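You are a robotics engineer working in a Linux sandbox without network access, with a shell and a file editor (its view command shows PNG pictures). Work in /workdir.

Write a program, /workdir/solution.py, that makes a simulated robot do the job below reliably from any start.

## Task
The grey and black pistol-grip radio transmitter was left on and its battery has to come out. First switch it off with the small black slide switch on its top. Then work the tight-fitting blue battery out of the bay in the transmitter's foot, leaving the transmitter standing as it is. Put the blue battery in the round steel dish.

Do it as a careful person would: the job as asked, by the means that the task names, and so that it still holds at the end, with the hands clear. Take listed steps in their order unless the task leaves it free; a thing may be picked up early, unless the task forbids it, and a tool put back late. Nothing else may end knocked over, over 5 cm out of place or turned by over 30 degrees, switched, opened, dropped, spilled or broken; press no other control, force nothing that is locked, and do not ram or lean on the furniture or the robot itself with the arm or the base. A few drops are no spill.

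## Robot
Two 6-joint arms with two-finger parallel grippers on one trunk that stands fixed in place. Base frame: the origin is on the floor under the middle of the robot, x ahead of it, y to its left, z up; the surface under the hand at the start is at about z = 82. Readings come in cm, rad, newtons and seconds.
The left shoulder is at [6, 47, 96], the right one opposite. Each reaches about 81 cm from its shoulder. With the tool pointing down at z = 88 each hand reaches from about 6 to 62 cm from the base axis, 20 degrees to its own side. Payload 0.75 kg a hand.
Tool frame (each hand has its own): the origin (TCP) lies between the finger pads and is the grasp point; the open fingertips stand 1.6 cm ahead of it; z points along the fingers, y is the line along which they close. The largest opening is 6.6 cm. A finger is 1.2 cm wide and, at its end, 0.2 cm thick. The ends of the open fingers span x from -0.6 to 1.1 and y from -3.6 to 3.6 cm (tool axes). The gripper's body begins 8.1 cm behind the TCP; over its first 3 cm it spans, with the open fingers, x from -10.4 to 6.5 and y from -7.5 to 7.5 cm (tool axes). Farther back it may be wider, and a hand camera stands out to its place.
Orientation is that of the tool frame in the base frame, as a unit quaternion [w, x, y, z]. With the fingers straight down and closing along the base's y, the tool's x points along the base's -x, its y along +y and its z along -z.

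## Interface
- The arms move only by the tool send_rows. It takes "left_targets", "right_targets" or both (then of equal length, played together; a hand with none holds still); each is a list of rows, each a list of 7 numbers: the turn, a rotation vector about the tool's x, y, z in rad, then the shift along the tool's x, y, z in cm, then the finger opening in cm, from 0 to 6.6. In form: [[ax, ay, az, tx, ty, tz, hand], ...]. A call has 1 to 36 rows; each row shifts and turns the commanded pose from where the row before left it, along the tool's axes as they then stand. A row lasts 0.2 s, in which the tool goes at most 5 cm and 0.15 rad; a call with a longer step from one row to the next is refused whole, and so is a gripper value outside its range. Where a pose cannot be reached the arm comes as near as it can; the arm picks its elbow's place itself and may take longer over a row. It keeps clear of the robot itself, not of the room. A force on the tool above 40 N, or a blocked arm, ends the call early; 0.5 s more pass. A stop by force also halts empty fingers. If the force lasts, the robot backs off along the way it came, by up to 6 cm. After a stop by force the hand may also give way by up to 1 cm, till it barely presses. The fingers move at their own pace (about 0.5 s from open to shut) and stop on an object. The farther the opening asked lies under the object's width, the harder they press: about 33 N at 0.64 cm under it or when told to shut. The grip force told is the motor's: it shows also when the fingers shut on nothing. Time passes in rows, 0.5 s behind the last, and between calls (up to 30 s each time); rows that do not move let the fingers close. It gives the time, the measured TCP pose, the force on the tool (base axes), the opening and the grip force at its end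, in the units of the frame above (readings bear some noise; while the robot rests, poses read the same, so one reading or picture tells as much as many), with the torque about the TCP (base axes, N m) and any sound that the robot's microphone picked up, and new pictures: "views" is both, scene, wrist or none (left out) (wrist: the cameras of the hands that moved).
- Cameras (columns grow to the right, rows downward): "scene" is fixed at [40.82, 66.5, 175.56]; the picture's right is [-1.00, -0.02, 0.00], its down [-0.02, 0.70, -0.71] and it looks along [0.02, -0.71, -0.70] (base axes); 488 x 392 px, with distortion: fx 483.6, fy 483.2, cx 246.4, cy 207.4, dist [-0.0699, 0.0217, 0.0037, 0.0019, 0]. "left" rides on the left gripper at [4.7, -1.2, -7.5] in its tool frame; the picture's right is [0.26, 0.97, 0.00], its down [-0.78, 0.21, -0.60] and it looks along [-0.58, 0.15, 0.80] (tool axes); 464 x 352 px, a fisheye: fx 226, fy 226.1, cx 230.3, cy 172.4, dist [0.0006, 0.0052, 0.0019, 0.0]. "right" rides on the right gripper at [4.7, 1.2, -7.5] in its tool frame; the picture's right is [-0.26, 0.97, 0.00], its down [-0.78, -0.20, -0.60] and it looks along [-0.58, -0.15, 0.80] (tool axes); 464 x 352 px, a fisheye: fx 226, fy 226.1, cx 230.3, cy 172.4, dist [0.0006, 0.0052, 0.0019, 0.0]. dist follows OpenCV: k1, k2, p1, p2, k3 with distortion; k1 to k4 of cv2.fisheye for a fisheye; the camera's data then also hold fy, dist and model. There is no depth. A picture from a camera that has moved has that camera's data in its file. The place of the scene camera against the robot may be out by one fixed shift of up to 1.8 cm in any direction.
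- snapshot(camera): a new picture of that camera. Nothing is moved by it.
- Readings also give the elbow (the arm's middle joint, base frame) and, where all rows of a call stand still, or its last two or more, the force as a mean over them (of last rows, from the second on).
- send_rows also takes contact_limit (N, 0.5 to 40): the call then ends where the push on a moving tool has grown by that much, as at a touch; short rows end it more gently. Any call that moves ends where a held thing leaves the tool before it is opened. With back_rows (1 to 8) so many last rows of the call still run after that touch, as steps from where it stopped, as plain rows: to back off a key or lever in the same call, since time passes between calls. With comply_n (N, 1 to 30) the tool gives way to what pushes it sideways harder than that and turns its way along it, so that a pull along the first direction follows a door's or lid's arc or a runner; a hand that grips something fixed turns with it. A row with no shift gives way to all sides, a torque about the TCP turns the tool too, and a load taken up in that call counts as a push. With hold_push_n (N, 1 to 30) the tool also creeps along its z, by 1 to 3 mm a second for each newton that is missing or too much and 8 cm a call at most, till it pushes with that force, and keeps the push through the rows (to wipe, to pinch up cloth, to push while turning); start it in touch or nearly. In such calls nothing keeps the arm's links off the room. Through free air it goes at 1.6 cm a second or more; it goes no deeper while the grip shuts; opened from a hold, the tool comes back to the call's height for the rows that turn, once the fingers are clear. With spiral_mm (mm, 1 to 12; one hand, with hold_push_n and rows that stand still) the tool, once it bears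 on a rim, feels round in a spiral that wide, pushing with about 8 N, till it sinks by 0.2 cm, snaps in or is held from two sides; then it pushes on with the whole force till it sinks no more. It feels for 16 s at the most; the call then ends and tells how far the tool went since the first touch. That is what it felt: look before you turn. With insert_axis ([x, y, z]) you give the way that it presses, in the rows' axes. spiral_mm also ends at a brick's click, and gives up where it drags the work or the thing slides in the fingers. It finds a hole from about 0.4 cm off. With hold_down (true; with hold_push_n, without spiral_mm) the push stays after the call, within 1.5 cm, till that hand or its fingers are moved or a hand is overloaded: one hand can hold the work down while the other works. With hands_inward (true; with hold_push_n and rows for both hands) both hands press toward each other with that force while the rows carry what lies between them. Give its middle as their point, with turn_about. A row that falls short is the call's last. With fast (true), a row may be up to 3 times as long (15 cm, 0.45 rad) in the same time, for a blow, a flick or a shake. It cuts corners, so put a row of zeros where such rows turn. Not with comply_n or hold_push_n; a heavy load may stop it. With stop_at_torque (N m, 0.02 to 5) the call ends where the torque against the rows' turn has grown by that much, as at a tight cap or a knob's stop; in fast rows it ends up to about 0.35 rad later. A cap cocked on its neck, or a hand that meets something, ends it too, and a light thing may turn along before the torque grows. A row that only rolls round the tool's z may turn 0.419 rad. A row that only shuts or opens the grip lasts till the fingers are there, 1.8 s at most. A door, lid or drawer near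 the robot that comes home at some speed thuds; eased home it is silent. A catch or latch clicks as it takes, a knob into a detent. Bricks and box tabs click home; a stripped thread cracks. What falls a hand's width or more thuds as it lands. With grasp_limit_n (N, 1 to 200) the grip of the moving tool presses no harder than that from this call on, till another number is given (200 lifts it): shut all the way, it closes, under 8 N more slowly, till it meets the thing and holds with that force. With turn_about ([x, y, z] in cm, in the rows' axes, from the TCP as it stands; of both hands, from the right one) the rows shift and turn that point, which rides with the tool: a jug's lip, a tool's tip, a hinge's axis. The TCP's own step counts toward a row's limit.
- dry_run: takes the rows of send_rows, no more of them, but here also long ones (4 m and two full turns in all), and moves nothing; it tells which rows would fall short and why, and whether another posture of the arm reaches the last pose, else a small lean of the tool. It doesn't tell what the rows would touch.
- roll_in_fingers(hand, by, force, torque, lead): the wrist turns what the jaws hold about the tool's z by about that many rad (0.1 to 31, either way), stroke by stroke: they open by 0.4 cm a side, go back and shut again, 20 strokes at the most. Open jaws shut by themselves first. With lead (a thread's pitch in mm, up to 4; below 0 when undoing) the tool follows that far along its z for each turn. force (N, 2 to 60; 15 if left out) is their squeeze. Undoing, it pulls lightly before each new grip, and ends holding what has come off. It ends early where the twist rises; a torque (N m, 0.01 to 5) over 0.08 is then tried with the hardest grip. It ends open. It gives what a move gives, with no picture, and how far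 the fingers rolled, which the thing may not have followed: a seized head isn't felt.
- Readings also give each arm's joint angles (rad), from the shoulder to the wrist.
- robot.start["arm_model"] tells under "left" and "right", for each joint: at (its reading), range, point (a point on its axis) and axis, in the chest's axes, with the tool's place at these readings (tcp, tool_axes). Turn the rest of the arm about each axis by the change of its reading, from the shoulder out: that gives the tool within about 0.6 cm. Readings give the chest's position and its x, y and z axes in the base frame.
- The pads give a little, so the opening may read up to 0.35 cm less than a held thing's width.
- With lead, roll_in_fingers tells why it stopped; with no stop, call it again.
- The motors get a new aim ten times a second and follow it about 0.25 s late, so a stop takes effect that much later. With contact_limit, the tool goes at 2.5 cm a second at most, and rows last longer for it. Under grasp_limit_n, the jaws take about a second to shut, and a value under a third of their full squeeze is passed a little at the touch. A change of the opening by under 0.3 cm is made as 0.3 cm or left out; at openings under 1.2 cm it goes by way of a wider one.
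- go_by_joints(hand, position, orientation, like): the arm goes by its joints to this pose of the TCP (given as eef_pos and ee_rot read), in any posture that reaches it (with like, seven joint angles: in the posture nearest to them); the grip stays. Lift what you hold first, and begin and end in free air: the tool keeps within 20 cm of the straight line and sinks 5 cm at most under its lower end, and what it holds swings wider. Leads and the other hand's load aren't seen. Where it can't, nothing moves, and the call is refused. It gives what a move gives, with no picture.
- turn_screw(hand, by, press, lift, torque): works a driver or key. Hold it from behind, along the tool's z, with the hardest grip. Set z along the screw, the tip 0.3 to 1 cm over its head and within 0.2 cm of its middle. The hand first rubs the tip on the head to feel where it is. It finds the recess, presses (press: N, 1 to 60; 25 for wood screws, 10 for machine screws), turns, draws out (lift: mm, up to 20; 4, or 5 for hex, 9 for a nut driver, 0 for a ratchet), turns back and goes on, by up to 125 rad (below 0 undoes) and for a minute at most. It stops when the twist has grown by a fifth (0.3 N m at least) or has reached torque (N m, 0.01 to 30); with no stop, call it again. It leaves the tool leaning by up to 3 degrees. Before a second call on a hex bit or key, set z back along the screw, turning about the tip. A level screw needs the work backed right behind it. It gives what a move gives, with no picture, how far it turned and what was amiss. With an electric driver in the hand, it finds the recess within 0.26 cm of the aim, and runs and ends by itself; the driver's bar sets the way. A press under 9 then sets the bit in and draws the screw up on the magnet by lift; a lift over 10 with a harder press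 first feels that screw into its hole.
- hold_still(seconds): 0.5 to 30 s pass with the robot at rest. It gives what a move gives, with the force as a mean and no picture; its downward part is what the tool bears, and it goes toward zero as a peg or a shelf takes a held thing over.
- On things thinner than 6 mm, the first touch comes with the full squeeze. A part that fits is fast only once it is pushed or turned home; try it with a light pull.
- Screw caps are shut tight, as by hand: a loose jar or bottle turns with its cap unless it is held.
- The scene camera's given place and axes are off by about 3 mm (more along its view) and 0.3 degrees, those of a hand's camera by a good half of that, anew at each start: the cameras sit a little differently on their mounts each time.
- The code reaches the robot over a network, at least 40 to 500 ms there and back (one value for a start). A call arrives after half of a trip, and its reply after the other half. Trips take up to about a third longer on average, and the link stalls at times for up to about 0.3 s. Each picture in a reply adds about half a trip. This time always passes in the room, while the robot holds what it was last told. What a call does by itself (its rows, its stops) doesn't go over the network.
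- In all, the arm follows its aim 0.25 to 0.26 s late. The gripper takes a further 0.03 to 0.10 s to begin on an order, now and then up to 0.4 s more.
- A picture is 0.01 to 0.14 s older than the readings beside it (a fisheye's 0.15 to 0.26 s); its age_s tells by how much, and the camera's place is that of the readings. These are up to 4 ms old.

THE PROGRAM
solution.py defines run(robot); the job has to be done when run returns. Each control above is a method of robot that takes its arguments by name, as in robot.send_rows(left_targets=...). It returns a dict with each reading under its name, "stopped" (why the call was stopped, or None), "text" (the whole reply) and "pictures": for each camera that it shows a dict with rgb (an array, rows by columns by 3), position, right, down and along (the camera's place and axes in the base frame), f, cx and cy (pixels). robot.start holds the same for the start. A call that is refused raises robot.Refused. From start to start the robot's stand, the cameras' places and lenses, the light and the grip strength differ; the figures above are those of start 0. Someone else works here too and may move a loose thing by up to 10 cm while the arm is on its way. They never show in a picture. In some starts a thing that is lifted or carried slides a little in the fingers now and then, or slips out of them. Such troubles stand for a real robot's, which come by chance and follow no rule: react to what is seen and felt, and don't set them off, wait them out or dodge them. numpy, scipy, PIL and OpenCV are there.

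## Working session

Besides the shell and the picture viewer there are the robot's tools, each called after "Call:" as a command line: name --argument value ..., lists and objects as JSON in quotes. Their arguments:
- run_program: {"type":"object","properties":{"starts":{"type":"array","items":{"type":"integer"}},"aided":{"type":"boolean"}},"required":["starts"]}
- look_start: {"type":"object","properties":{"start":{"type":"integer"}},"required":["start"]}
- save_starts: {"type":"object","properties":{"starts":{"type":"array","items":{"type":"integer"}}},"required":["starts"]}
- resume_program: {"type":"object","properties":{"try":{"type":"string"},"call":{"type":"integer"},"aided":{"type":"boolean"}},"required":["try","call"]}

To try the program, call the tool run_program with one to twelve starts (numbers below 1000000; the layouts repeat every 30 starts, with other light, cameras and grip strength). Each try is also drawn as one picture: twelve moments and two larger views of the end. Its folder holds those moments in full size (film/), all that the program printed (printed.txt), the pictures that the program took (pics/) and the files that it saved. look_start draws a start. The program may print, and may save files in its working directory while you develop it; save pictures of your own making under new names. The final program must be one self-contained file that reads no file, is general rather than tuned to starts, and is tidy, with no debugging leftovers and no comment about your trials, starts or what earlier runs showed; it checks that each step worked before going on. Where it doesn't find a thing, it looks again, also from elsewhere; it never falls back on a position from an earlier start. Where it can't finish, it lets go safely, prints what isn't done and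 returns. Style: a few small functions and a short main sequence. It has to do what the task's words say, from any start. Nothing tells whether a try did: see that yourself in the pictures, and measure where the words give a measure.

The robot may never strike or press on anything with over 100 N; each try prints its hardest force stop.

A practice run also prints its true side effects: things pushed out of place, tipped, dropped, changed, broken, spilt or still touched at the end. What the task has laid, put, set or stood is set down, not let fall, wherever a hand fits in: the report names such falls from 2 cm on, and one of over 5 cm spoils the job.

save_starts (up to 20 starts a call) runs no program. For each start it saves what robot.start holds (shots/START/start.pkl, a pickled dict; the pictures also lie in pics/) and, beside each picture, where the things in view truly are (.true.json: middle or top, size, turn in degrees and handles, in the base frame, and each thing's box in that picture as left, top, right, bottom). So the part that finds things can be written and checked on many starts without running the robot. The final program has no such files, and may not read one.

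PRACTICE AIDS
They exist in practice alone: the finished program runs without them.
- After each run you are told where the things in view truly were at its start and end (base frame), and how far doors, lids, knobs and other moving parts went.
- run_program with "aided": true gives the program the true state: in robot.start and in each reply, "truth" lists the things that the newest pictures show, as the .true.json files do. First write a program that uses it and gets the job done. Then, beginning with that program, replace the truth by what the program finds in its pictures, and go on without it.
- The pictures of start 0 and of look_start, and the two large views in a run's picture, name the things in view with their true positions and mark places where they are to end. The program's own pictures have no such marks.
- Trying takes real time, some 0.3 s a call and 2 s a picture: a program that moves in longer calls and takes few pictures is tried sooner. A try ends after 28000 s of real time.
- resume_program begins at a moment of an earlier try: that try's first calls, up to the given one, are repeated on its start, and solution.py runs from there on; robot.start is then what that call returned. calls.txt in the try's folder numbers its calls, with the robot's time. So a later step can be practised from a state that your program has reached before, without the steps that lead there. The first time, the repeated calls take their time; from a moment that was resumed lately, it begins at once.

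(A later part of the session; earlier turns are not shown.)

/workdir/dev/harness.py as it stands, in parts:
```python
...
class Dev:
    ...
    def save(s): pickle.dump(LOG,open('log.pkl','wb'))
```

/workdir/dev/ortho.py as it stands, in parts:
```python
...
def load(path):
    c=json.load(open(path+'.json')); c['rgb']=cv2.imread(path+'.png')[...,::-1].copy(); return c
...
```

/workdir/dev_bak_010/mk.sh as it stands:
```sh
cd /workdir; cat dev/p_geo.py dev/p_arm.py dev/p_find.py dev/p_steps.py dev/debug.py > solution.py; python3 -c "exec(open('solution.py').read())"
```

Call:
run_program --starts '[124,125,126,127,128,129,130,131,132,133,134,135]' --aided false

```text
start 124: the program ran to its end; ended at 212 s after 156 calls; force stops 0; side effects: none; picture: runs/024_start124/film.png
truly, at the start (base frame, cm): transmitter switch middle [47.7, 0.0, 101.8], slid to 1.2 (shut 0.0, open 1.2); radio transmitter middle [49.9, 0.0, 95.1], turned 0.0 degrees; transmitter battery middle [47.1, 0.0, 85.3], turned 0.0 degrees; steel parts dish middle [47.0, 18.0, 83.2], turned -90.0 degrees; lid middle [62.0, 47.0, 98.3], turned -90.0 degrees; front foam wheel middle [56.6, -37.7, 85.0], turned -57.0 degrees; fuel bottle middle [62.0, 47.0, 90.4], turned -90.0 degrees; exhaust coupler middle [60.5, -43.5, 83.3], turned -90.0 degrees
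truly, at the end (base frame, cm): transmitter switch middle [46.7, 0.1, 101.8], slid to 0.0 (shut 0.0, open 1.2); radio transmitter middle [50.1, 0.1, 95.1], turned 0.0 degrees; transmitter battery middle [46.8, 17.9, 83.1], turned 1.0 degrees; steel parts dish middle [47.0, 18.0, 83.2], turned -90.0 degrees; lid middle [62.0, 47.0, 98.3], turned -90.0 degrees; front foam wheel middle [56.6, -37.7, 85.0], turned -57.0 degrees; fuel bottle middle [62.0, 47.0, 90.4], turned -90.0 degrees; exhaust coupler middle [60.5, -43.5, 83.3], turned -90.0 degrees; front left suspension arm middle [60.2, -36.1, 84.1], turned to -0.0 degrees (shut 0.0, open 4.0); front belt pulley middle [62.1, -41.3, 84.2], turned to 1.4 degrees (shut 0.0, open 360.0); exhaust coupler middle [61.7, -45.0, 83.3], turned -90.0 degrees
truly, parts that move: transmitter switch slides from 0 (shut) to 12 (open) mm: 12 at the start, -0 to 12 on the way, 0 at the end; transmitter steering wheel turns from -35 (shut) to 35 (open) degrees: -0 at the start, -0 to -0 on the way, 0 at the end; transmitter brake trigger turns from 0 (shut) to 22 (open) degrees: -0 at the start, -0 to -0 on the way, -0 at the end; front left suspension arm turns from 0 (shut) to 4 (open) degrees: -0 at the start, -0 to -0 on the way, -0 at the end; front right suspension arm turns from 0 (shut) to 4 (open) degrees: -0 at the start, -0 to -0 on the way, -0 at the end; front belt pulley turns from 0 (shut) to 360 (open) degrees: 1.4 at the start, 1.4 to 1.4 on the way, 1.4 at the end; front right steering knuckle turns from -18 (shut) to 18 (open) degrees: -0 at the start, -0 to -0 on the way, -0 at the end; tank lid turns from 0 (shut) to 85 (open) degrees: -0 at the start, -0 to -0 on the way, -0 at the end
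move_battery: a move was stopped (stopped in row 1 (left hand): the held thing left the tool; the commanded pose is now the measured one)

start 125: the program ran to its end; ended at 153 s after 118 calls; force stops 0; side effects: none; picture: runs/024_start125/film.png
truly, at the start (base frame, cm): transmitter switch middle [47.7, -5.0, 101.8], slid to 1.2 (shut 0.0, open 1.2); radio transmitter middle [49.9, -5.0, 95.1], turned 0.0 degrees; transmitter battery middle [47.1, -5.0, 85.3], turned 0.0 degrees; steel parts dish middle [47.0, 13.0, 83.2], turned -90.0 degrees; lid middle [62.0, 42.0, 98.3], turned -90.0 degrees; front foam wheel middle [56.6, -42.7, 85.0], turned -57.0 degrees; front left steering knuckle middle [57.4, -42.2, 85.0], turned to -0.0 degrees (shut -18.0, open 18.0); fuel bottle middle [62.0, 42.0, 90.4], turned -90.0 degrees; front left suspension arm middle [60.2, -41.1, 84.1], turned to -0.0 degrees (shut 0.0, open 4.0); exhaust coupler middle [60.5, -48.5, 83.3], turned -90.0 degrees
truly, at the end (base frame, cm): transmitter switch middle [46.5, -4.8, 101.8], slid to 0.0 (shut 0.0, open 1.2); radio transmitter middle [50.0, -4.8, 95.1], turned 0.0 degrees; transmitter battery middle [46.8, 12.9, 83.1], turned -8.0 degrees; steel parts dish middle [47.0, 13.0, 83.2], turned -90.0 degrees; lid middle [62.0, 42.0, 98.3], turned -90.0 degrees; front foam wheel middle [56.6, -42.7, 85.0], turned -57.0 degrees; front left steering knuckle middle [57.4, -42.2, 85.0], turned to -0.0 degrees (shut -18.0, open 18.0); fuel bottle middle [62.0, 42.0, 90.4], turned -90.0 degrees; front left suspension arm middle [60.2, -41.1, 84.1], turned to -0.0 degrees (shut 0.0, open 4.0); exhaust coupler middle [60.5, -48.5, 83.3], turned -90.0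 degrees; front left tie rod middle [62.0, -43.2, 84.9], turned to 0.0 degrees (shut -20.0, open 20.0); front belt pulley middle [62.1, -46.3, 84.2], turned to 1.4 degrees (shut 0.0, open 360.0); exhaust coupler middle [61.7, -50.0, 83.3], turned -90.0 degrees
truly, parts that move: transmitter switch slides from 0 (shut) to 12 (open) mm: 12 at the start, -0 to 12 on the way, 0 at the end; front left steering knuckle turns from -18 (shut) to 18 (open) degrees: -0 at the start, -0 to -0 on the way, -0 at the end; front left suspension arm turns from 0 (shut) to 4 (open) degrees: -0 at the start, -0 to -0 on the way, -0 at the end; transmitter steering wheel turns from -35 (shut) to 35 (open) degrees: -0 at the start, -0 to -0 on the way, -0 at the end; transmitter brake trigger turns from 0 (shut) to 22 (open) degrees: -0 at the start, -0 to -0 on the way, -0 at the end; front belt pulley turns from 0 (shut) to 360 (open) degrees: 1.4 at the start, 1.4 to 1.4 on the way, 1.4 at the end; front right suspension arm turns from 0 (shut) to 4 (open) degrees: -0 at the start, -0 to -0 on the way, -0 at the end; charger start key slides from 0 (shut) to 2 (open) mm: -0 at the start, -0 to -0 on the way, -0 at the end

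start 126: the program ran to its end; ended at 194 s after 136 calls; force stops 0; side effects: none; picture: runs/024_start126/film.png
truly, at the start (base frame, cm): transmitter switch middle [52.7, -5.0, 101.8], slid to 1.2 (shut 0.0, open 1.2); radio transmitter middle [54.9, -5.0, 95.1], turned 0.0 degrees; transmitter battery middle [52.1, -5.0, 85.3], turned 0.0 degrees; steel parts dish middle [52.0, 13.0, 83.2], turned -90.0 degrees; lid middle [67.0, 42.0, 98.3], turned -90.0 degrees; front foam wheel middle [61.6, -42.7, 85.0], turned -57.0 degrees
truly, at the end (base frame, cm): transmitter switch middle [51.7, -5.0, 101.8], slid to 0.0 (shut 0.0, open 1.2); radio transmitter middle [55.1, -4.9, 95.1], turned 0.0 degrees; transmitter battery middle [52.1, 13.0, 83.1], turned -5.0 degrees; steel parts dish middle [52.0, 13.0, 83.2], turned -90.0 degrees; lid middle [67.0, 42.0, 98.3], turned -90.0 degrees; front foam wheel middle [61.6, -42.7, 85.0], turned -57.0 degrees
truly, parts that move: transmitter switch slides from 0 (shut) to 12 (open) mm: 12 at the start, -0 to 12 on the way, 0 at the end; transmitter steering wheel turns from -35 (shut) to 35 (open) degrees: -0 at the start, -0 to -0 on the way, 0 at the end; front left suspension arm turns from 0 (shut) to 4 (open) degrees: -0 at the start, -0 to -0 on the way, -0 at the end; front right suspension arm turns from 0 (shut) to 4 (open) degrees: -0 at the start, -0 to -0 on the way, -0 at the end; front belt pulley turns from 0 (shut) to 360 (open) degrees: 1.4 at the start, 1.4 to 1.4 on the way, 1.4 at the end; tank lid turns from 0 (shut) to 85 (open) degrees: -0 at the start, -0 to -0 on the way, -0 at the end; transmitter brake trigger turns from 0 (shut) to 22 (open) degrees: -0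 at the start, -0 to -0 on the way, -0 at the end; charger start key slides from 0 (shut) to 2 (open) mm: -0 at the start, -0 to -0 on the way, -0 at the end

start 127: the program ran to its end; ended at 179 s after 133 calls; force stops 0; side effects: none; picture: runs/024_start127/film.png
truly, at the start (base frame, cm): transmitter switch middle [47.7, 0.0, 101.8], slid to 1.2 (shut 0.0, open 1.2); radio transmitter middle [49.9, 0.0, 95.1], turned 0.0 degrees; transmitter battery middle [47.1, 0.0, 85.3], turned 0.0 degrees; steel parts dish middle [47.0, 18.0, 83.2], turned -90.0 degrees; lid middle [62.0, 47.0, 98.3], turned -90.0 degrees; front foam wheel middle [56.6, -37.7, 85.0], turned -57.0 degrees; fuel bottle middle [62.0, 47.0, 90.4], turned -90.0 degrees; front left steering knuckle middle [57.4, -37.2, 85.0], turned to -0.0 degrees (shut -18.0, open 18.0); exhaust coupler middle [60.5, -43.5, 83.3], turned -90.0 degrees
truly, at the end (base frame, cm): transmitter switch middle [46.5, 0.1, 101.8], slid to 0.0 (shut 0.0, open 1.2); radio transmitter middle [49.9, 0.2, 95.1], turned 1.0 degrees; transmitter battery middle [47.4, 17.9, 83.1], turned -1.0 degrees; steel parts dish middle [47.0, 18.0, 83.2], turned -90.0 degrees; lid middle [62.0, 47.0, 98.3], turned -90.0 degrees; front foam wheel middle [56.6, -37.7, 85.0], turned -57.0 degrees; fuel bottle middle [62.0, 47.0, 90.4], turned -90.0 degrees; exhaust coupler middle [60.5, -43.5, 83.3], turned -90.0 degrees; front left suspension arm middle [60.2, -36.1, 84.1], turned to -0.0 degrees (shut 0.0, open 4.0); front belt pulley middle [62.1, -41.3, 84.2], turned to 1.4 degrees (shut 0.0, open 360.0); exhaust coupler middle [61.7, -45.0, 83.3], turned -90.0 degrees
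truly, parts that move: transmitter switch slides from 0 (shut) to 12 (open) mm: 12 at the start, -0 to 12 on the way, 0 at the end; front left steering knuckle turns from -18 (shut) to 18 (open) degrees: -0 at the start, -0 to -0 on the way, -0 at the end; transmitter steering wheel turns from -35 (shut) to 35 (open) degrees: -0 at the start, -0 to -0 on the way, 0 at the end; front left suspension arm turns from 0 (shut) to 4 (open) degrees: -0 at the start, -0 to -0 on the way, -0 at the end; transmitter brake trigger turns from 0 (shut) to 22 (open) degrees: -0 at the start, -0 to -0 on the way, -0 at the end; front belt pulley turns from 0 (shut) to 360 (open) degrees: 1.4 at the start, 1.4 to 1.4 on the way, 1.4 at the end; front right suspension arm turns from 0 (shut) to 4 (open) degrees: -0 at the start, -0 to -0 on the way, -0 at the end; front right steering knuckle turns from -18 (shut) to 18 (open) degrees: -0 at the start, -0 to -0 on the way, -0 at the end

start 128: the program ran to its end; ended at 183 s after 124 calls; force stops 0; side effects: none; picture: runs/024_start128/film.png
truly, at the start (base frame, cm): transmitter switch middle [47.7, -5.0, 101.8], slid to 1.2 (shut 0.0, open 1.2); radio transmitter middle [49.9, -5.0, 95.1], turned 0.0 degrees; transmitter battery middle [47.1, -5.0, 85.3], turned 0.0 degrees; steel parts dish middle [47.0, 13.0, 83.2], turned -90.0 degrees; lid middle [62.0, 42.0, 98.3], turned -90.0 degrees; front foam wheel middle [56.6, -42.7, 85.0], turned -57.0 degrees; fuel bottle middle [62.0, 42.0, 90.4], turned -90.0 degrees; front left suspension arm middle [60.2, -41.1, 84.1], turned to -0.0 degrees (shut 0.0, open 4.0); exhaust coupler middle [60.5, -48.5, 83.3], turned -90.0 degrees
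truly, at the end (base frame, cm): transmitter switch middle [46.6, -5.1, 101.8], slid to 0.0 (shut 0.0, open 1.2); radio transmitter middle [50.0, -5.0, 95.1], turned 2.0 degrees; transmitter battery middle [47.1, 13.1, 83.1], turned -6.0 degrees; steel parts dish middle [47.0, 13.0, 83.2], turned -90.0 degrees; lid middle [62.0, 42.0, 98.3], turned -90.0 degrees; front foam wheel middle [56.6, -42.7, 85.0], turned -57.0 degrees; fuel bottle middle [62.0, 42.0, 90.4], turned -90.0 degrees; front left suspension arm middle [60.2, -41.1, 84.1], turned to -0.0 degrees (shut 0.0, open 4.0); exhaust coupler middle [60.5, -48.5, 83.3], turned -90.0 degrees; front belt pulley middle [62.1, -46.3, 84.2], turned to 1.4 degrees (shut 0.0, open 360.0); exhaust coupler middle [61.7, -50.0, 83.3], turned -90.0 degrees
truly, parts that move: transmitter switch slides from 0 (shut) to 12 (open) mm: 12 at the start, -0 to 12 on the way, 0 at the end; front left suspension arm turns from 0 (shut) to 4 (open) degrees: -0 at the start, -0 to -0 on the way, -0 at the end; transmitter steering wheel turns from -35 (shut) to 35 (open) degrees: -0 at the start, -0 to -0 on the way, -0 at the end; transmitter brake trigger turns from 0 (shut) to 22 (open) degrees: -0 at the start, -0 to -0 on the way, -0 at the end; front belt pulley turns from 0 (shut) to 360 (open) degrees: 1.4 at the start, 1.4 to 1.4 on the way, 1.4 at the end; front right suspension arm turns from 0 (shut) to 4 (open) degrees: -0 at the start, -0 to -0 on the way, -0 at the end; front right steering knuckle turns from -18 (shut) to 18 (open) degrees: -0 at the start, -0 to -0 on the way, -0 at the end; tank lid turns from 0 (shut) to 85 (open) degrees: -0 at the start, -0 to -0 on the way, -0 at the end

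start 129: the program ran to its end; ended at 197 s after 155 calls; force stops 0; side effects: none; picture: runs/024_start129/film.png
truly, at the start (base frame, cm): transmitter switch middle [52.7, -5.0, 101.8], slid to 1.2 (shut 0.0, open 1.2); radio transmitter middle [54.9, -5.0, 95.1], turned 0.0 degrees; transmitter battery middle [52.1, -5.0, 85.3], turned 0.0 degrees; steel parts dish middle [52.0, 13.0, 83.2], turned -90.0 degrees; lid middle [67.0, 42.0, 98.3], turned -90.0 degrees; front foam wheel middle [61.6, -42.7, 85.0], turned -57.0 degrees; front left steering knuckle middle [62.4, -42.2, 85.0], turned to -0.0 degrees (shut -18.0, open 18.0)
truly, at the end (base frame, cm): transmitter switch middle [51.8, -5.1, 101.8], slid to 0.0 (shut 0.0, open 1.2); radio transmitter middle [55.2, -5.1, 95.1], turned 1.0 degrees; transmitter battery middle [53.0, 13.3, 83.1], turned 4.0 degrees; steel parts dish middle [52.0, 13.0, 83.2], turned -90.0 degrees; lid middle [67.0, 42.0, 98.3], turned -90.0 degrees; front foam wheel middle [61.6, -42.7, 85.0], turned -57.0 degrees; front left steering knuckle middle [62.4, -42.2, 85.0], turned to -0.0 degrees (shut -18.0, open 18.0)
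truly, parts that move: transmitter switch slides from 0 (shut) to 12 (open) mm: 12 at the start, -0 to 12 on the way, 0 at the end; front left steering knuckle turns from -18 (shut) to 18 (open) degrees: -0 at the start, -0 to -0 on the way, -0 at the end; transmitter steering wheel turns from -35 (shut) to 35 (open) degrees: -0 at the start, -0 to -0 on the way, -0 at the end; front left suspension arm turns from 0 (shut) to 4 (open) degrees: -0 at the start, -0 to -0 on the way, -0 at the end; transmitter brake trigger turns from 0 (shut) to 22 (open) degrees: -0 at the start, -0 to -0 on the way, -0 at the end; front belt pulley turns from 0 (shut) to 360 (open) degrees: 1.4 at the start, 1.4 to 1.4 on the way, 1.4 at the end; front right suspension arm turns from 0 (shut) to 4 (open) degrees: -0 at the start, -0 to -0 on the way, -0 at the end; front right steering knuckle turns from -18 (shut) to 18 (open) degrees: -0 at the start, -0 to -0 on the way, -0 at the end

start 130: the program ran to its end; ended at 184 s after 130 calls; force stops 0; side effects: none; picture: runs/024_start130/film.png
truly, at the start (base frame, cm): transmitter switch middle [47.7, 0.0, 101.8], slid to 1.2 (shut 0.0, open 1.2); radio transmitter middle [49.9, 0.0, 95.1], turned 0.0 degrees; transmitter battery middle [47.1, 0.0, 85.3], turned 0.0 degrees; steel parts dish middle [47.0, 18.0, 83.2], turned -90.0 degrees; lid middle [62.0, 47.0, 98.3], turned -90.0 degrees; front foam wheel middle [56.6, -37.7, 85.0], turned -57.0 degrees; fuel bottle middle [62.0, 47.0, 90.4], turned -90.0 degrees; front left steering knuckle middle [57.4, -37.2, 85.0], turned to -0.0 degrees (shut -18.0, open 18.0); exhaust coupler middle [60.5, -43.5, 83.3], turned -90.0 degrees
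truly, at the end (base frame, cm): transmitter switch middle [46.5, 0.0, 101.8], slid to 0.0 (shut 0.0, open 1.2); radio transmitter middle [49.9, 0.1, 95.1], turned 1.0 degrees; transmitter battery middle [47.2, 17.5, 83.1], turned -7.0 degrees; steel parts dish middle [47.0, 18.0, 83.2], turned -90.0 degrees; lid middle [62.0, 47.0, 98.3], turned -90.0 degrees; front foam wheel middle [56.6, -37.7, 85.0], turned -57.0 degrees; fuel bottle middle [62.0, 47.0, 90.4], turned -90.0 degrees; front left steering knuckle middle [57.4, -37.2, 85.0], turned to -0.0 degrees (shut -18.0, open 18.0); exhaust coupler middle [60.5, -43.5, 83.3], turned -90.0 degrees; front left suspension arm middle [60.2, -36.1, 84.1], turned to -0.0 degrees (shut 0.0, open 4.0); front belt pulley middle [62.1, -41.3, 84.2], turned to 1.4 degrees (shut 0.0, open 360.0); exhaust coupler middle [61.7, -45.0, 83.3], turned -90.0 degrees
truly, parts that move: transmitter switch slides from 0 (shut) to 12 (open) mm: 12 at the start, -0 to 12 on the way, 0 at the end; front left steering knuckle turns from -18 (shut) to 18 (open) degrees: -0 at the start, -0 to -0 on the way, -0 at the end; transmitter steering wheel turns from -35 (shut) to 35 (open) degrees: -0 at the start, -0 to -0 on the way, -0 at the end; front left suspension arm turns from 0 (shut) to 4 (open) degrees: -0 at the start, -0 to -0 on the way, -0 at the end; transmitter brake trigger turns from 0 (shut) to 22 (open) degrees: -0 at the start, -0 to -0 on the way, -0 at the end; front belt pulley turns from 0 (shut) to 360 (open) degrees: 1.4 at the start, 1.4 to 1.4 on the way, 1.4 at the end; front right suspension arm turns from 0 (shut) to 4 (open) degrees: -0 at the start, -0 to -0 on the way, -0 at the end; front right steering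 knuckle turns from -18 (shut) to 18 (open) degrees: -0 at the start, -0 to -0 on the way, -0 at the end

start 131: the program ran to its end; ended at 207 s after 140 calls; force stops 0; side effects: none; picture: runs/024_start131/film.png
truly, at the start (base frame, cm): transmitter switch middle [47.7, -5.0, 101.8], slid to 1.2 (shut 0.0, open 1.2); radio transmitter middle [49.9, -5.0, 95.1], turned 0.0 degrees; transmitter battery middle [47.1, -5.0, 85.3], turned 0.0 degrees; steel parts dish middle [47.0, 13.0, 83.2], turned -90.0 degrees; lid middle [62.0, 42.0, 98.3], turned -90.0 degrees; front foam wheel middle [56.6, -42.7, 85.0], turned -57.0 degrees; fuel bottle middle [62.0, 42.0, 90.4], turned -90.0 degrees; front left suspension arm middle [60.2, -41.1, 84.1], turned to -0.0 degrees (shut 0.0, open 4.0); exhaust coupler middle [60.5, -48.5, 83.3], turned -90.0 degrees
truly, at the end (base frame, cm): transmitter switch middle [46.5, -5.2, 101.8], slid to 0.0 (shut 0.0, open 1.2); radio transmitter middle [49.9, -5.2, 95.1], turned 1.0 degrees; transmitter battery middle [47.0, 12.6, 83.1], turned -10.0 degrees; steel parts dish middle [47.0, 13.0, 83.2], turned -90.0 degrees; lid middle [62.0, 42.0, 98.3], turned -90.0 degrees; front foam wheel middle [56.6, -42.7, 85.0], turned -57.0 degrees; fuel bottle middle [62.0, 42.0, 90.4], turned -90.0 degrees; front left suspension arm middle [60.2, -41.1, 84.1], turned to -0.0 degrees (shut 0.0, open 4.0); exhaust coupler middle [60.5, -48.5, 83.3], turned -90.0 degrees; front left tie rod middle [62.0, -43.2, 84.9], turned to 0.0 degrees (shut -20.0, open 20.0); front belt pulley middle [62.1, -46.3, 84.2], turned to 1.4 degrees (shut 0.0, open 360.0); exhaust coupler middle [61.7, -50.0, 83.3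], turned -90.0 degrees
truly, parts that move: transmitter switch slides from 0 (shut) to 12 (open) mm: 12 at the start, -0 to 12 on the way, 0 at the end; front left suspension arm turns from 0 (shut) to 4 (open) degrees: -0 at the start, -0 to -0 on the way, -0 at the end; transmitter steering wheel turns from -35 (shut) to 35 (open) degrees: -0 at the start, -0 to -0 on the way, 0 at the end; front right suspension arm turns from 0 (shut) to 4 (open) degrees: -0 at the start, -0 to -0 on the way, -0 at the end; front right steering knuckle turns from -18 (shut) to 18 (open) degrees: -0 at the start, -0 to -0 on the way, -0 at the end; front belt pulley turns from 0 (shut) to 360 (open) degrees: 1.4 at the start, 1.4 to 1.4 on the way, 1.4 at the end; tank lid turns from 0 (shut) to 85 (open) degrees: -0 at the start, -0 to -0 on the way, -0 at the end; transmitter brake trigger turns from 0 (shut) to 22 (open) degrees: -0 at the start, -0 to -0 on the way, -0 at the end

start 132: the program ran to its end; ended at 165 s after 144 calls; force stops 0; side effects: none; picture: runs/024_start132/film.png
truly, at the start (base frame, cm): transmitter switch middle [52.7, -5.0, 101.8], slid to 1.2 (shut 0.0, open 1.2); radio transmitter middle [54.9, -5.0, 95.1], turned 0.0 degrees; transmitter battery middle [52.1, -5.0, 85.3], turned 0.0 degrees; steel parts dish middle [52.0, 13.0, 83.2], turned -90.0 degrees; lid middle [67.0, 42.0, 98.3], turned -90.0 degrees; front foam wheel middle [61.6, -42.7, 85.0], turned -57.0 degrees; front left steering knuckle middle [62.4, -42.2, 85.0], turned to -0.0 degrees (shut -18.0, open 18.0)
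truly, at the end (base frame, cm): transmitter switch middle [51.7, -5.2, 101.8], slid to -0.0 (shut 0.0, open 1.2); radio transmitter middle [55.1, -5.2, 95.1], turned 1.0 degrees; transmitter battery middle [54.4, 13.2, 83.1], turned -1.0 degrees; steel parts dish middle [52.5, 13.1, 83.2], turned -90.0 degrees; lid middle [67.0, 42.0, 98.3], turned -90.0 degrees; front foam wheel middle [61.6, -42.7, 85.0], turned -57.0 degrees; front left steering knuckle middle [62.4, -42.2, 85.0], turned to -0.0 degrees (shut -18.0, open 18.0)
truly, parts that move: transmitter switch slides from 0 (shut) to 12 (open) mm: 12 at the start, -0 to 12 on the way, -0 at the end; front left steering knuckle turns from -18 (shut) to 18 (open) degrees: -0 at the start, -0 to -0 on the way, -0 at the end; transmitter steering wheel turns from -35 (shut) to 35 (open) degrees: -0 at the start, -0 to -0 on the way, -0 at the end; front left suspension arm turns from 0 (shut) to 4 (open) degrees: -0 at the start, -0 to -0 on the way, -0 at the end; front belt pulley turns from 0 (shut) to 360 (open) degrees: 1.4 at the start, 1.4 to 1.4 on the way, 1.4 at the end; front right suspension arm turns from 0 (shut) to 4 (open) degrees: -0 at the start, -0 to -0 on the way, -0 at the end; tank lid turns from 0 (shut) to 85 (open) degrees: -0 at the start, -0 to -0 on the way, -0 at the end; transmitter brake trigger turns from 0 (shut) to 22 (open) degrees: -0 at the start, -0 to -0 on the way, -0 at the end
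move_battery: the hand has met something

start 133: the program ran to its end; ended at 167 s after 124 calls; force stops 0; side effects: none; picture: runs/024_start133/film.png
truly, at the start (base frame, cm): transmitter switch middle [47.7, 0.0, 101.8], slid to 1.2 (shut 0.0, open 1.2); radio transmitter middle [49.9, 0.0, 95.1], turned 0.0 degrees; transmitter battery middle [47.1, 0.0, 85.3], turned 0.0 degrees; steel parts dish middle [47.0, 18.0, 83.2], turned -90.0 degrees; lid middle [62.0, 47.0, 98.3], turned -90.0 degrees; front foam wheel middle [56.6, -37.7, 85.0], turned -57.0 degrees; fuel bottle middle [62.0, 47.0, 90.4], turned -90.0 degrees; exhaust coupler middle [60.5, -43.5, 83.3], turned -90.0 degrees
truly, at the end (base frame, cm): transmitter switch middle [46.6, 0.0, 101.8], slid to 0.0 (shut 0.0, open 1.2); radio transmitter middle [50.1, 0.0, 95.1], turned 0.0 degrees; transmitter battery middle [47.3, 18.0, 83.1], turned -3.0 degrees; steel parts dish middle [47.0, 18.0, 83.2], turned -90.0 degrees; lid middle [62.0, 47.0, 98.3], turned -90.0 degrees; front foam wheel middle [56.6, -37.7, 85.0], turned -57.0 degrees; fuel bottle middle [62.0, 47.0, 90.4], turned -90.0 degrees; exhaust coupler middle [60.5, -43.5, 83.3], turned -90.0 degrees; front left suspension arm middle [60.2, -36.1, 84.1], turned to -0.0 degrees (shut 0.0, open 4.0); front belt pulley middle [62.1, -41.3, 84.2], turned to 1.4 degrees (shut 0.0, open 360.0); exhaust coupler middle [61.7, -45.0, 83.3], turned -90.0 degrees
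truly, parts that move: transmitter switch slides from 0 (shut) to 12 (open) mm: 12 at the start, -0 to 12 on the way, 0 at the end; transmitter steering wheel turns from -35 (shut) to 35 (open) degrees: -0 at the start, -0 to -0 on the way, -0 at the end; transmitter brake trigger turns from 0 (shut) to 22 (open) degrees: -0 at the start, -0 to -0 on the way, -0 at the end; front left suspension arm turns from 0 (shut) to 4 (open) degrees: -0 at the start, -0 to -0 on the way, -0 at the end; front belt pulley turns from 0 (shut) to 360 (open) degrees: 1.4 at the start, 1.4 to 1.4 on the way, 1.4 at the end; front right suspension arm turns from 0 (shut) to 4 (open) degrees: -0 at the start, -0 to -0 on the way, -0 at the end; front right steering knuckle turns from -18 (shut) to 18 (open) degrees: -0 at the start, -0 to -0 on the way, -0 at the end; tank lid turns from 0 (shut) to 85 (open) degrees: -0 at the start, -0 to -0 on the way, -0 at the end

start 134: the program ran to its end; ended at 302 s after 176 calls; force stops 0; side effects: none; picture: runs/024_start134/film.png
truly, at the start (base frame, cm): transmitter switch middle [47.7, -5.0, 101.8], slid to 1.2 (shut 0.0, open 1.2); radio transmitter middle [49.9, -5.0, 95.1], turned 0.0 degrees; transmitter battery middle [47.1, -5.0, 85.3], turned 0.0 degrees; steel parts dish middle [47.0, 13.0, 83.2], turned -90.0 degrees; lid middle [62.0, 42.0, 98.3], turned -90.0 degrees; front foam wheel middle [56.6, -42.7, 85.0], turned -57.0 degrees; fuel bottle middle [62.0, 42.0, 90.4], turned -90.0 degrees; front left suspension arm middle [60.2, -41.1, 84.1], turned to -0.0 degrees (shut 0.0, open 4.0); exhaust coupler middle [60.5, -48.5, 83.3], turned -90.0 degrees
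truly, at the end (base frame, cm): transmitter switch middle [46.1, -5.2, 101.8], slid to 0.0 (shut 0.0, open 1.2); radio transmitter middle [49.5, -5.1, 95.1], turned 1.0 degrees; transmitter battery middle [45.4, 12.8, 83.1], turned -10.0 degrees; steel parts dish middle [47.0, 13.0, 83.2], turned -90.0 degrees; lid middle [62.0, 42.0, 98.3], turned -90.0 degrees; front foam wheel middle [56.6, -42.7, 85.0], turned -57.0 degrees; fuel bottle middle [62.0, 42.0, 90.4], turned -90.0 degrees; front left suspension arm middle [60.2, -41.1, 84.1], turned to -0.0 degrees (shut 0.0, open 4.0); exhaust coupler middle [60.5, -48.5, 83.3], turned -90.0 degrees; front belt pulley middle [62.1, -46.3, 84.2], turned to 1.4 degrees (shut 0.0, open 360.0); exhaust coupler middle [61.7, -50.0, 83.3], turned -90.0 degrees
truly, parts that move: transmitter switch slides from 0 (shut) to 12 (open) mm: 12 at the start, -0 to 12 on the way, 0 at the end; front left suspension arm turns from 0 (shut) to 4 (open) degrees: -0 at the start, -0 to -0 on the way, -0 at the end; transmitter brake trigger turns from 0 (shut) to 22 (open) degrees: -0 at the start, -0 to -0 on the way, -0 at the end; front belt pulley turns from 0 (shut) to 360 (open) degrees: 1.4 at the start, 1.4 to 1.4 on the way, 1.4 at the end; front right suspension arm turns from 0 (shut) to 4 (open) degrees: -0 at the start, -0 to -0 on the way, -0 at the end; front right steering knuckle turns from -18 (shut) to 18 (open) degrees: -0 at the start, -0 to -0 on the way, -0 at the end; tank lid turns from 0 (shut) to 85 (open) degrees: -0 at the start, -0 to -0 on the way, -0 at the end; transmitter steering wheel turns from -35 (shut) to 35 (open) degrees: -0 at the start, -0 to -0 on the way, -0 at the end
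move_battery: the battery has slipped out

start 135: the program ran to its end; ended at 161 s after 126 calls; force stops 0; side effects: none; picture: runs/024_start135/film.png
truly, at the start (base frame, cm): transmitter switch middle [52.7, -5.0, 101.8], slid to 1.2 (shut 0.0, open 1.2); radio transmitter middle [54.9, -5.0, 95.1], turned 0.0 degrees; transmitter battery middle [52.1, -5.0, 85.3], turned 0.0 degrees; steel parts dish middle [52.0, 13.0, 83.2], turned -90.0 degrees; lid middle [67.0, 42.0, 98.3], turned -90.0 degrees; front foam wheel middle [61.6, -42.7, 85.0], turned -57.0 degrees
truly, at the end (base frame, cm): transmitter switch middle [51.4, -5.1, 101.8], slid to 0.0 (shut 0.0, open 1.2); radio transmitter middle [54.8, -5.1, 95.1], turned 1.0 degrees; transmitter battery middle [52.5, 12.9, 83.1], turned -3.0 degrees; steel parts dish middle [52.0, 13.0, 83.2], turned -90.0 degrees; lid middle [67.0, 42.0, 98.3], turned -90.0 degrees; front foam wheel middle [61.6, -42.7, 85.0], turned -57.0 degrees; front left steering knuckle middle [62.4, -42.2, 85.0], turned to -0.0 degrees (shut -18.0, open 18.0)
truly, parts that move: transmitter switch slides from 0 (shut) to 12 (open) mm: 12 at the start, -0 to 12 on the way, 0 at the end; transmitter steering wheel turns from -35 (shut) to 35 (open) degrees: -0 at the start, -0 to -0 on the way, 0 at the end; front left steering knuckle turns from -18 (shut) to 18 (open) degrees: -0 at the start, -0 to -0 on the way, -0 at the end; transmitter brake trigger turns from 0 (shut) to 22 (open) degrees: -0 at the start, -0 to -0 on the way, -0 at the end; front left suspension arm turns from 0 (shut) to 4 (open) degrees: -0 at the start, -0 to -0 on the way, -0 at the end; front right suspension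 arm turns from 0 (shut) to 4 (open) degrees: -0 at the start, -0 to -0 on the way, -0 at the end; front belt pulley turns from 0 (shut) to 360 (open) degrees: 1.4 at the start, 1.4 to 1.4 on the way, 1.4 at the end; front right steering knuckle turns from -18 (shut) to 18 (open) degrees: -0 at the start, -0 to -0 on the way, -0 at the end
move_battery: a move was refused (it found no way there; nothing moved)
```

```bash
cd /workdir; for s in 132 135; do echo "== $s"; cat runs/024_start$s/printed.txt; ls runs/024_start$s; tail -n 60 runs/024_start$s/calls.txt | cut -c1-220; done
```

```text
== 132
move_battery: the hand has met something
calls.txt
film
film.png
pics
printed.txt
solution.py
85 94.8 s hold_still
86 94.9 s snapshot
87 96.0 s send_rows
88 97.1 s hold_still
89 97.1 s snapshot
90 98.3 s send_rows
91 99.4 s hold_still
92 99.4 s snapshot
93 101.2 s send_rows
94 102.4 s send_rows
95 103.4 s hold_still
96 103.5 s snapshot
97 104.9 s send_rows
98 106.0 s hold_still
99 106.0 s snapshot
100 107.5 s send_rows
101 108.5 s hold_still
102 108.6 s snapshot
103 110.0 s send_rows
104 111.0 s hold_still
105 111.1 s snapshot
106 112.5 s send_rows
107 113.6 s hold_still
108 113.6 s snapshot
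109 115.3 s send_rows
110 116.8 s send_rows
111 117.9 s hold_still
112 118.0 s snapshot
113 120.3 s send_rows
114 121.1 s send_rows
115 122.1 s hold_still
116 122.2 s snapshot
117 125.8 s send_rows
118 126.6 s send_rows
119 127.6 s hold_still
120 127.7 s snapshot
121 131.8 s send_rows
122 132.9 s hold_still
123 132.9 s snapshot
124 137.0 s send_rows
125 137.9 s send_rows
126 138.7 s send_rows
127 139.5 s send_rows
128 140.7 s send_rows
129 142.1 s send_rows
130 143.8 s send_rows
131 145.2 s send_rows
132 146.5 s go_by_joints
133 146.5 s snapshot
134 149.0 s go_by_joints
135 150.1 s hold_still
136 150.1 s snapshot
137 153.1 s go_by_joints
138 153.1 s snapshot
139 156.3 s go_by_joints
140 157.7 s send_rows
141 159.7 s send_rows
142 160.8 s send_rows
143 162.8 s send_rows
144 165.1 s go_by_joints
== 135
move_battery: a move was refused (it found no way there; nothing moved)
calls.txt
film
film.png
pics
printed.txt
solution.py
66 84.5 s send_rows
67 85.6 s hold_still
68 85.7 s snapshot
69 86.9 s send_rows
70 87.7 s send_rows
71 88.5 s send_rows
72 89.3 s send_rows
73 90.4 s hold_still
74 90.5 s snapshot
75 92.4 s send_rows
76 93.7 s send_rows
77 94.7 s hold_still
78 94.8 s snapshot
79 96.4 s send_rows
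80 97.5 s hold_still
81 97.5 s snapshot
82 99.1 s send_rows
83 100.2 s hold_still
84 100.3 s snapshot
85 101.8 s send_rows
86 102.9 s hold_still
87 103.0 s snapshot
88 104.4 s send_rows
89 105.5 s hold_still
90 105.6 s snapshot
91 107.3 s send_rows
92 108.9 s send_rows
93 110.0 s hold_still
94 110.1 s snapshot
95 112.4 s send_rows
96 113.5 s hold_still
97 113.6 s snapshot
98 116.5 s send_rows
99 117.6 s hold_still
100 117.7 s snapshot
101 121.7 s send_rows
102 122.8 s hold_still
103 122.9 s snapshot
104 125.7 s send_rows
105 126.8 s hold_still
106 126.9 s snapshot
107 130.2 s send_rows
108 131.3 s hold_still
109 131.4 s snapshot
110 135.3 s send_rows
111 136.5 s send_rows
112 138.7 s send_rows
113 140.1 s send_rows
114 141.7 s send_rows
115 143.3 s send_rows
116 144.7 s send_rows
117 145.8 s hold_still
118 145.9 s snapshot
119 150.0 s send_rows
120 152.0 s go_by_joints
121 153.4 s send_rows
122 155.4 s send_rows
123 156.6 s send_rows
124 158.6 s send_rows
125 161.1 s go_by_joints
```

View /workdir/runs/024_start132/film.png

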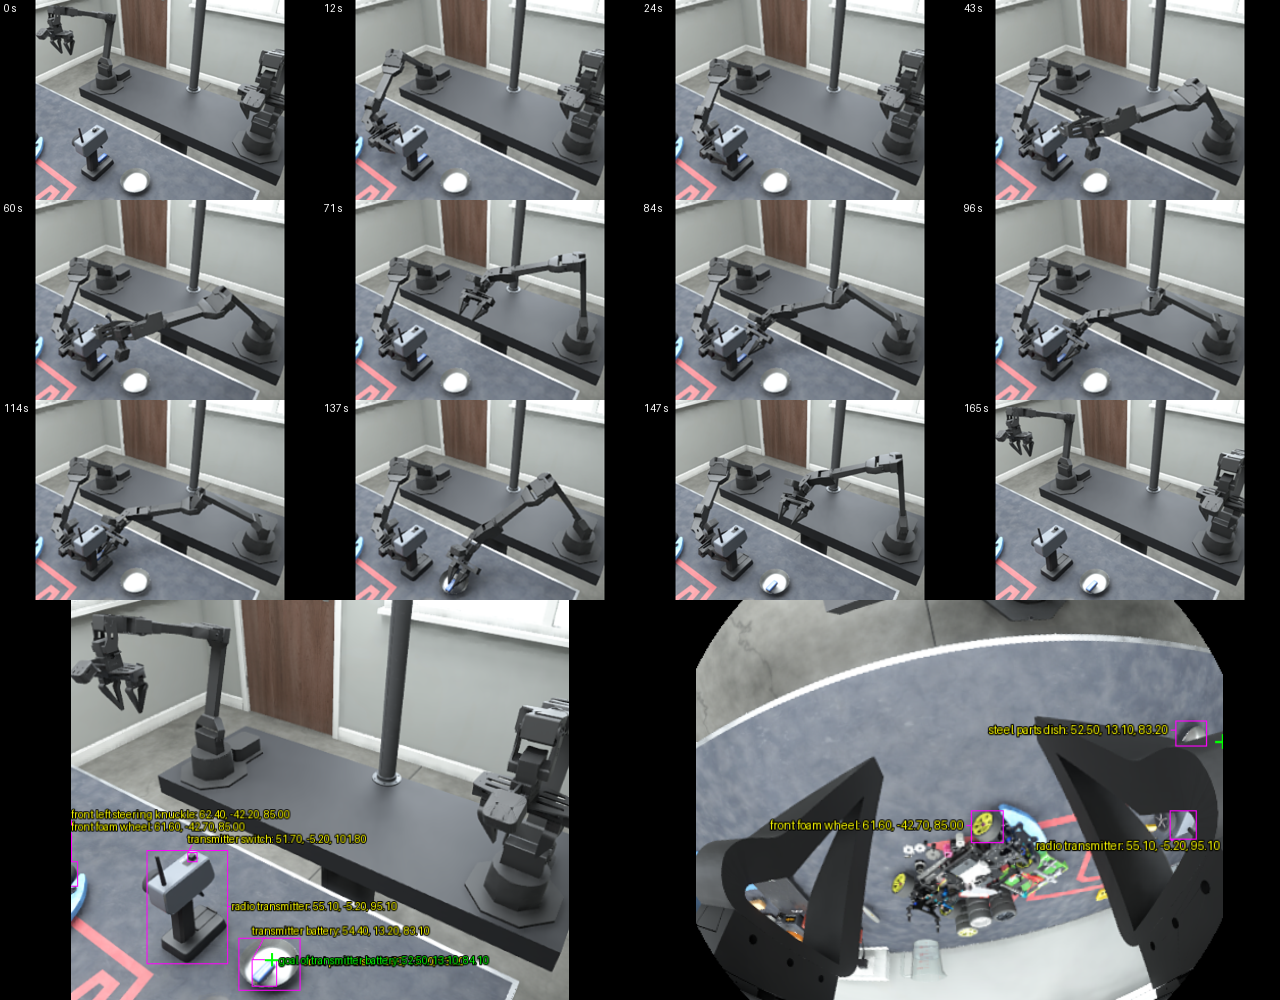

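```bash
cd /workdir && head -n 66 runs/024_start135/calls.txt | tr '\n' ';'; echo; ls runs/024_start132/pics | tail -n 24; ls runs/024_start132/film; cat dev/mk.sh; ls dev
```

```text
1 0.2 s snapshot;2 3.6 s go_by_joints;3 3.7 s snapshot;4 6.3 s go_by_joints;5 7.4 s hold_still;6 7.5 s snapshot;7 11.1 s send_rows;8 12.2 s hold_still;9 12.3 s snapshot;10 14.2 s send_rows;11 15.3 s hold_still;12 15.4 s snapshot;13 17.4 s send_rows;14 18.1 s send_rows;15 19.3 s hold_still;16 19.4 s snapshot;17 20.7 s send_rows;18 21.8 s hold_still;19 21.9 s snapshot;20 24.4 s send_rows;21 26.7 s go_by_joints;22 29.9 s go_by_joints;23 31.0 s hold_still;24 31.1 s snapshot;25 34.6 s send_rows;26 35.8 s hold_still;27 35.8 s snapshot;28 37.9 s send_rows;29 38.9 s hold_still;30 39.0 s snapshot;31 40.4 s send_rows;32 41.7 s hold_still;33 41.8 s snapshot;34 43.0 s send_rows;35 44.0 s send_rows;36 44.8 s send_rows;37 45.6 s send_rows;38 46.4 s send_rows;39 47.2 s send_rows;40 48.3 s hold_still;41 48.4 s snapshot;42 52.1 s send_rows;43 54.4 s send_rows;44 55.6 s send_rows;45 56.5 s send_rows;46 57.6 s hold_still;47 57.7 s snapshot;48 59.4 s send_rows;49 61.1 s go_by_joints;50 62.5 s send_rows;51 64.5 s send_rows;52 65.7 s send_rows;53 69.1 s go_by_joints;54 69.2 s snapshot;55 71.4 s go_by_joints;56 72.5 s hold_still;57 72.6 s snapshot;58 76.1 s send_rows;59 77.5 s send_rows;60 78.6 s hold_still;61 78.7 s snapshot;62 80.8 s send_rows;63 81.6 s send_rows;64 82.7 s hold_still;65 82.8 s snapshot;66 84.5 s send_rows;
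112_left.json
112_left.png
115_left.json
115_left.png
119_left.json
119_left.png
122_left.json
122_left.png
126_left.json
126_left.png
130_left.json
130_left.png
135_left.json
135_left.png
140_left.json
140_left.png
143_left.json
143_left.png
155_scene.json
155_scene.png
158_left.json
158_left.png
160_scene.json
160_scene.png
00_0s.png
01_12s.png
02_24s.png
03_43s.png
04_60s.png
05_71s.png
06_84s.png
07_96s.png
08_114s.png
09_137s.png
10_147s.png
11_165s.png
cd /workdir; cat dev/p_geo.py dev/p_arm.py dev/p_find.py dev/p_steps.py dev/debug.py dev/hook.py $1 > solution.py; python3 -c "exec(open('solution.py').read())"
base.py
c.png
c1.png
c2.png
calls.py
coll.py
crop.py
debug.py
drops.py
e1.py
e2.py
e3.py
e4.py
e5.py
final.py
final_A.py
harness.py
hook.py
lag.py
lst.py
m0.png
m1.png
m2.png
m3.png
mk.sh
mont.py
ortho.py
p_arm.py
p_find.py
p_geo.py
p_steps.py
pick.py
poses.pkl
res108.py
shape.pkl
t1.py
t10.py
t11.py
t12.py
t13.py
t14.py
t15.py
t16.py
t17.py
t18.py
t19.py
t2.py
t20.py
t21.py
t22.py
t23.py
t24.py
t25.py
t26.py
t27.py
t28.py
t29.py
t3.py
t30.py
t31.py
t32.py
t33.py
t34.py
t35.py
t36.py
t37.py
t4.py
t5.py
t6.py
t7.py
t8.py
t9.py
tau.py
tour2.py
upr.py
vis.py
```

```bash
cd /workdir && python3 - <<'E'
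from PIL import Image
import json,numpy as np
d='runs/024_start132/'
names=['pics/126_left.png','pics/130_left.png','pics/135_left.png','pics/140_left.png','pics/143_left.png','film/09_137s.png']
ims=[Image.open(d+n).convert('RGB').resize((580,440)) for n in names]
m=Image.new('RGB',(580*3,440*2))
for i,im in enumerate(ims): m.paste(im,(580*(i%3),440*(i//3)))
m.save('dev/m0.png')
for n in names[:-1]:
    j=json.load(open(d+n.replace('.png','.json')))
    print(n,{k:np.round(j[k],2).tolist() for k in ('position','along') if k in j})
E
cat dev/debug.py | head -80
```

```text
pics/126_left.png {'position': [43.05, -6.05, 87.4], 'along': [0.98, 0.18, 0.13]}
pics/130_left.png {'position': [35.66, -6.86, 88.65], 'along': [0.97, 0.23, 0.05]}
pics/135_left.png {'position': [35.21, 0.53, 87.72], 'along': [0.97, 0.24, 0.02]}
pics/140_left.png {'position': [36.16, 7.66, 86.84], 'along': [0.99, 0.11, 0.05]}
pics/143_left.png {'position': [38.99, 12.62, 86.86], 'along': [0.99, 0.14, 0.08]}


# ================= debugging layer (development only)
import pickle as _pk, os as _os
np.set_printoptions(precision=2, suppress=True, linewidth=200)
_LOG, _IMS, _CALLS = [], [], []
def _draw(picture, model, pose, text):
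    im = (255 * (picture["rgb"][:352, :464, ::-1] / 255.) ** .75).astype(np.uint8).copy()
    if model is not None:
        try:
            for u in project(picture, outline(picture, model, pose)[0]).round().astype(int):
                if u[1] < 352 and u[0] < 464: im[u[1], u[0]] = (0, 255, 255)
        except Failed: pass
    cv2.putText(im, text, (2, 346), 0, .45, (0, 0, 255), 1)
    return im
def show(tag, picture, model=None, pose=None, match=0):
    _LOG.append((tag, picture, model, pose, match))
    _IMS.append(_draw(picture, model, pose, "%d %s %.2f" % (len(_IMS), tag, match)))
def rel(arm, seen, goal):
    e = inv(seen) @ arm.pose
    return "%s %s" % (e[:3, 3] - goal[:3, 3], np.degrees(turn_of(inv(goal) @ e)).round(0))
def truth(robot, tag):
    r = robot.snapshot(camera="scene"); c = r["pictures"]["scene"]
    show(tag, dict(c, pose=camera_pose(c), covers=[]))
    T = {t["name"]: t for t in r.get("truth", [])}
    out = ""
    for k, keys in (("transmitter switch", ("now",)), ("radio transmitter", ("centre", "yaw", "tilt")), ("transmitter battery", ("centre", "yaw", "tilt"))):
        if k in T: out += " " + k[-6:] + str([T[k].get(x) for x in keys])
    say("  T", tag, out)
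class _Spy:
    def __init__(s, robot): s.r = robot; s.start = robot.start; s.Refused = robot.Refused
    def __getattr__(s, name):
        def call(**kw):
            r = getattr(s.r, name)(**kw)
            _CALLS.append((name, kw, {k: v for k, v in r.items() if k != "pictures"}, len(_IMS)))
            if r.get("stopped"): print("  STOP", len(_CALLS), name, r["stopped"])
            return r
        return call
_run = run
def run(robot):
    try: _run(_Spy(robot))
    finally:
        say(); open("detail.txt", "w").write("\n".join(_TXT) + "\n")
        _pk.dump((_LOG, _CALLS), open("log.pkl", "wb"))
        print("calls", len(_CALLS), "time", [c[2]["time_s"] for c in _CALLS if "time_s" in c[2]][-1:])
        for k in range(0, len(_IMS), 12):
            ims = _IMS[k:k + 12]; ims += [ims[0] * 0] * (-len(ims) % 4)
            cv2.imwrite("m%d.png" % (k // 12), np.vstack([np.hstack(ims[i:i + 4]) for i in range(0, len(ims), 4)]))
_LINE = []
_TXT = []
def say(*a):
    _TXT.append(" ".join(map(str, (*_LINE, *a)))); _LINE.clear()
def note(tag, picture, model, pose, match, arm=None, guess=None):
    show(tag, picture, model if pose is not None else None, pose, match)
    j = "" if guess is None or pose is None else "/%.1f" % norm((inv(pose) @ arm.pose)[:3, 3] - (inv(guess) @ arm.pose)[:3, 3])
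    _LINE.append("%d:%s%.2f%s" % (len(_IMS) - 1, tag[0], match, j))
```

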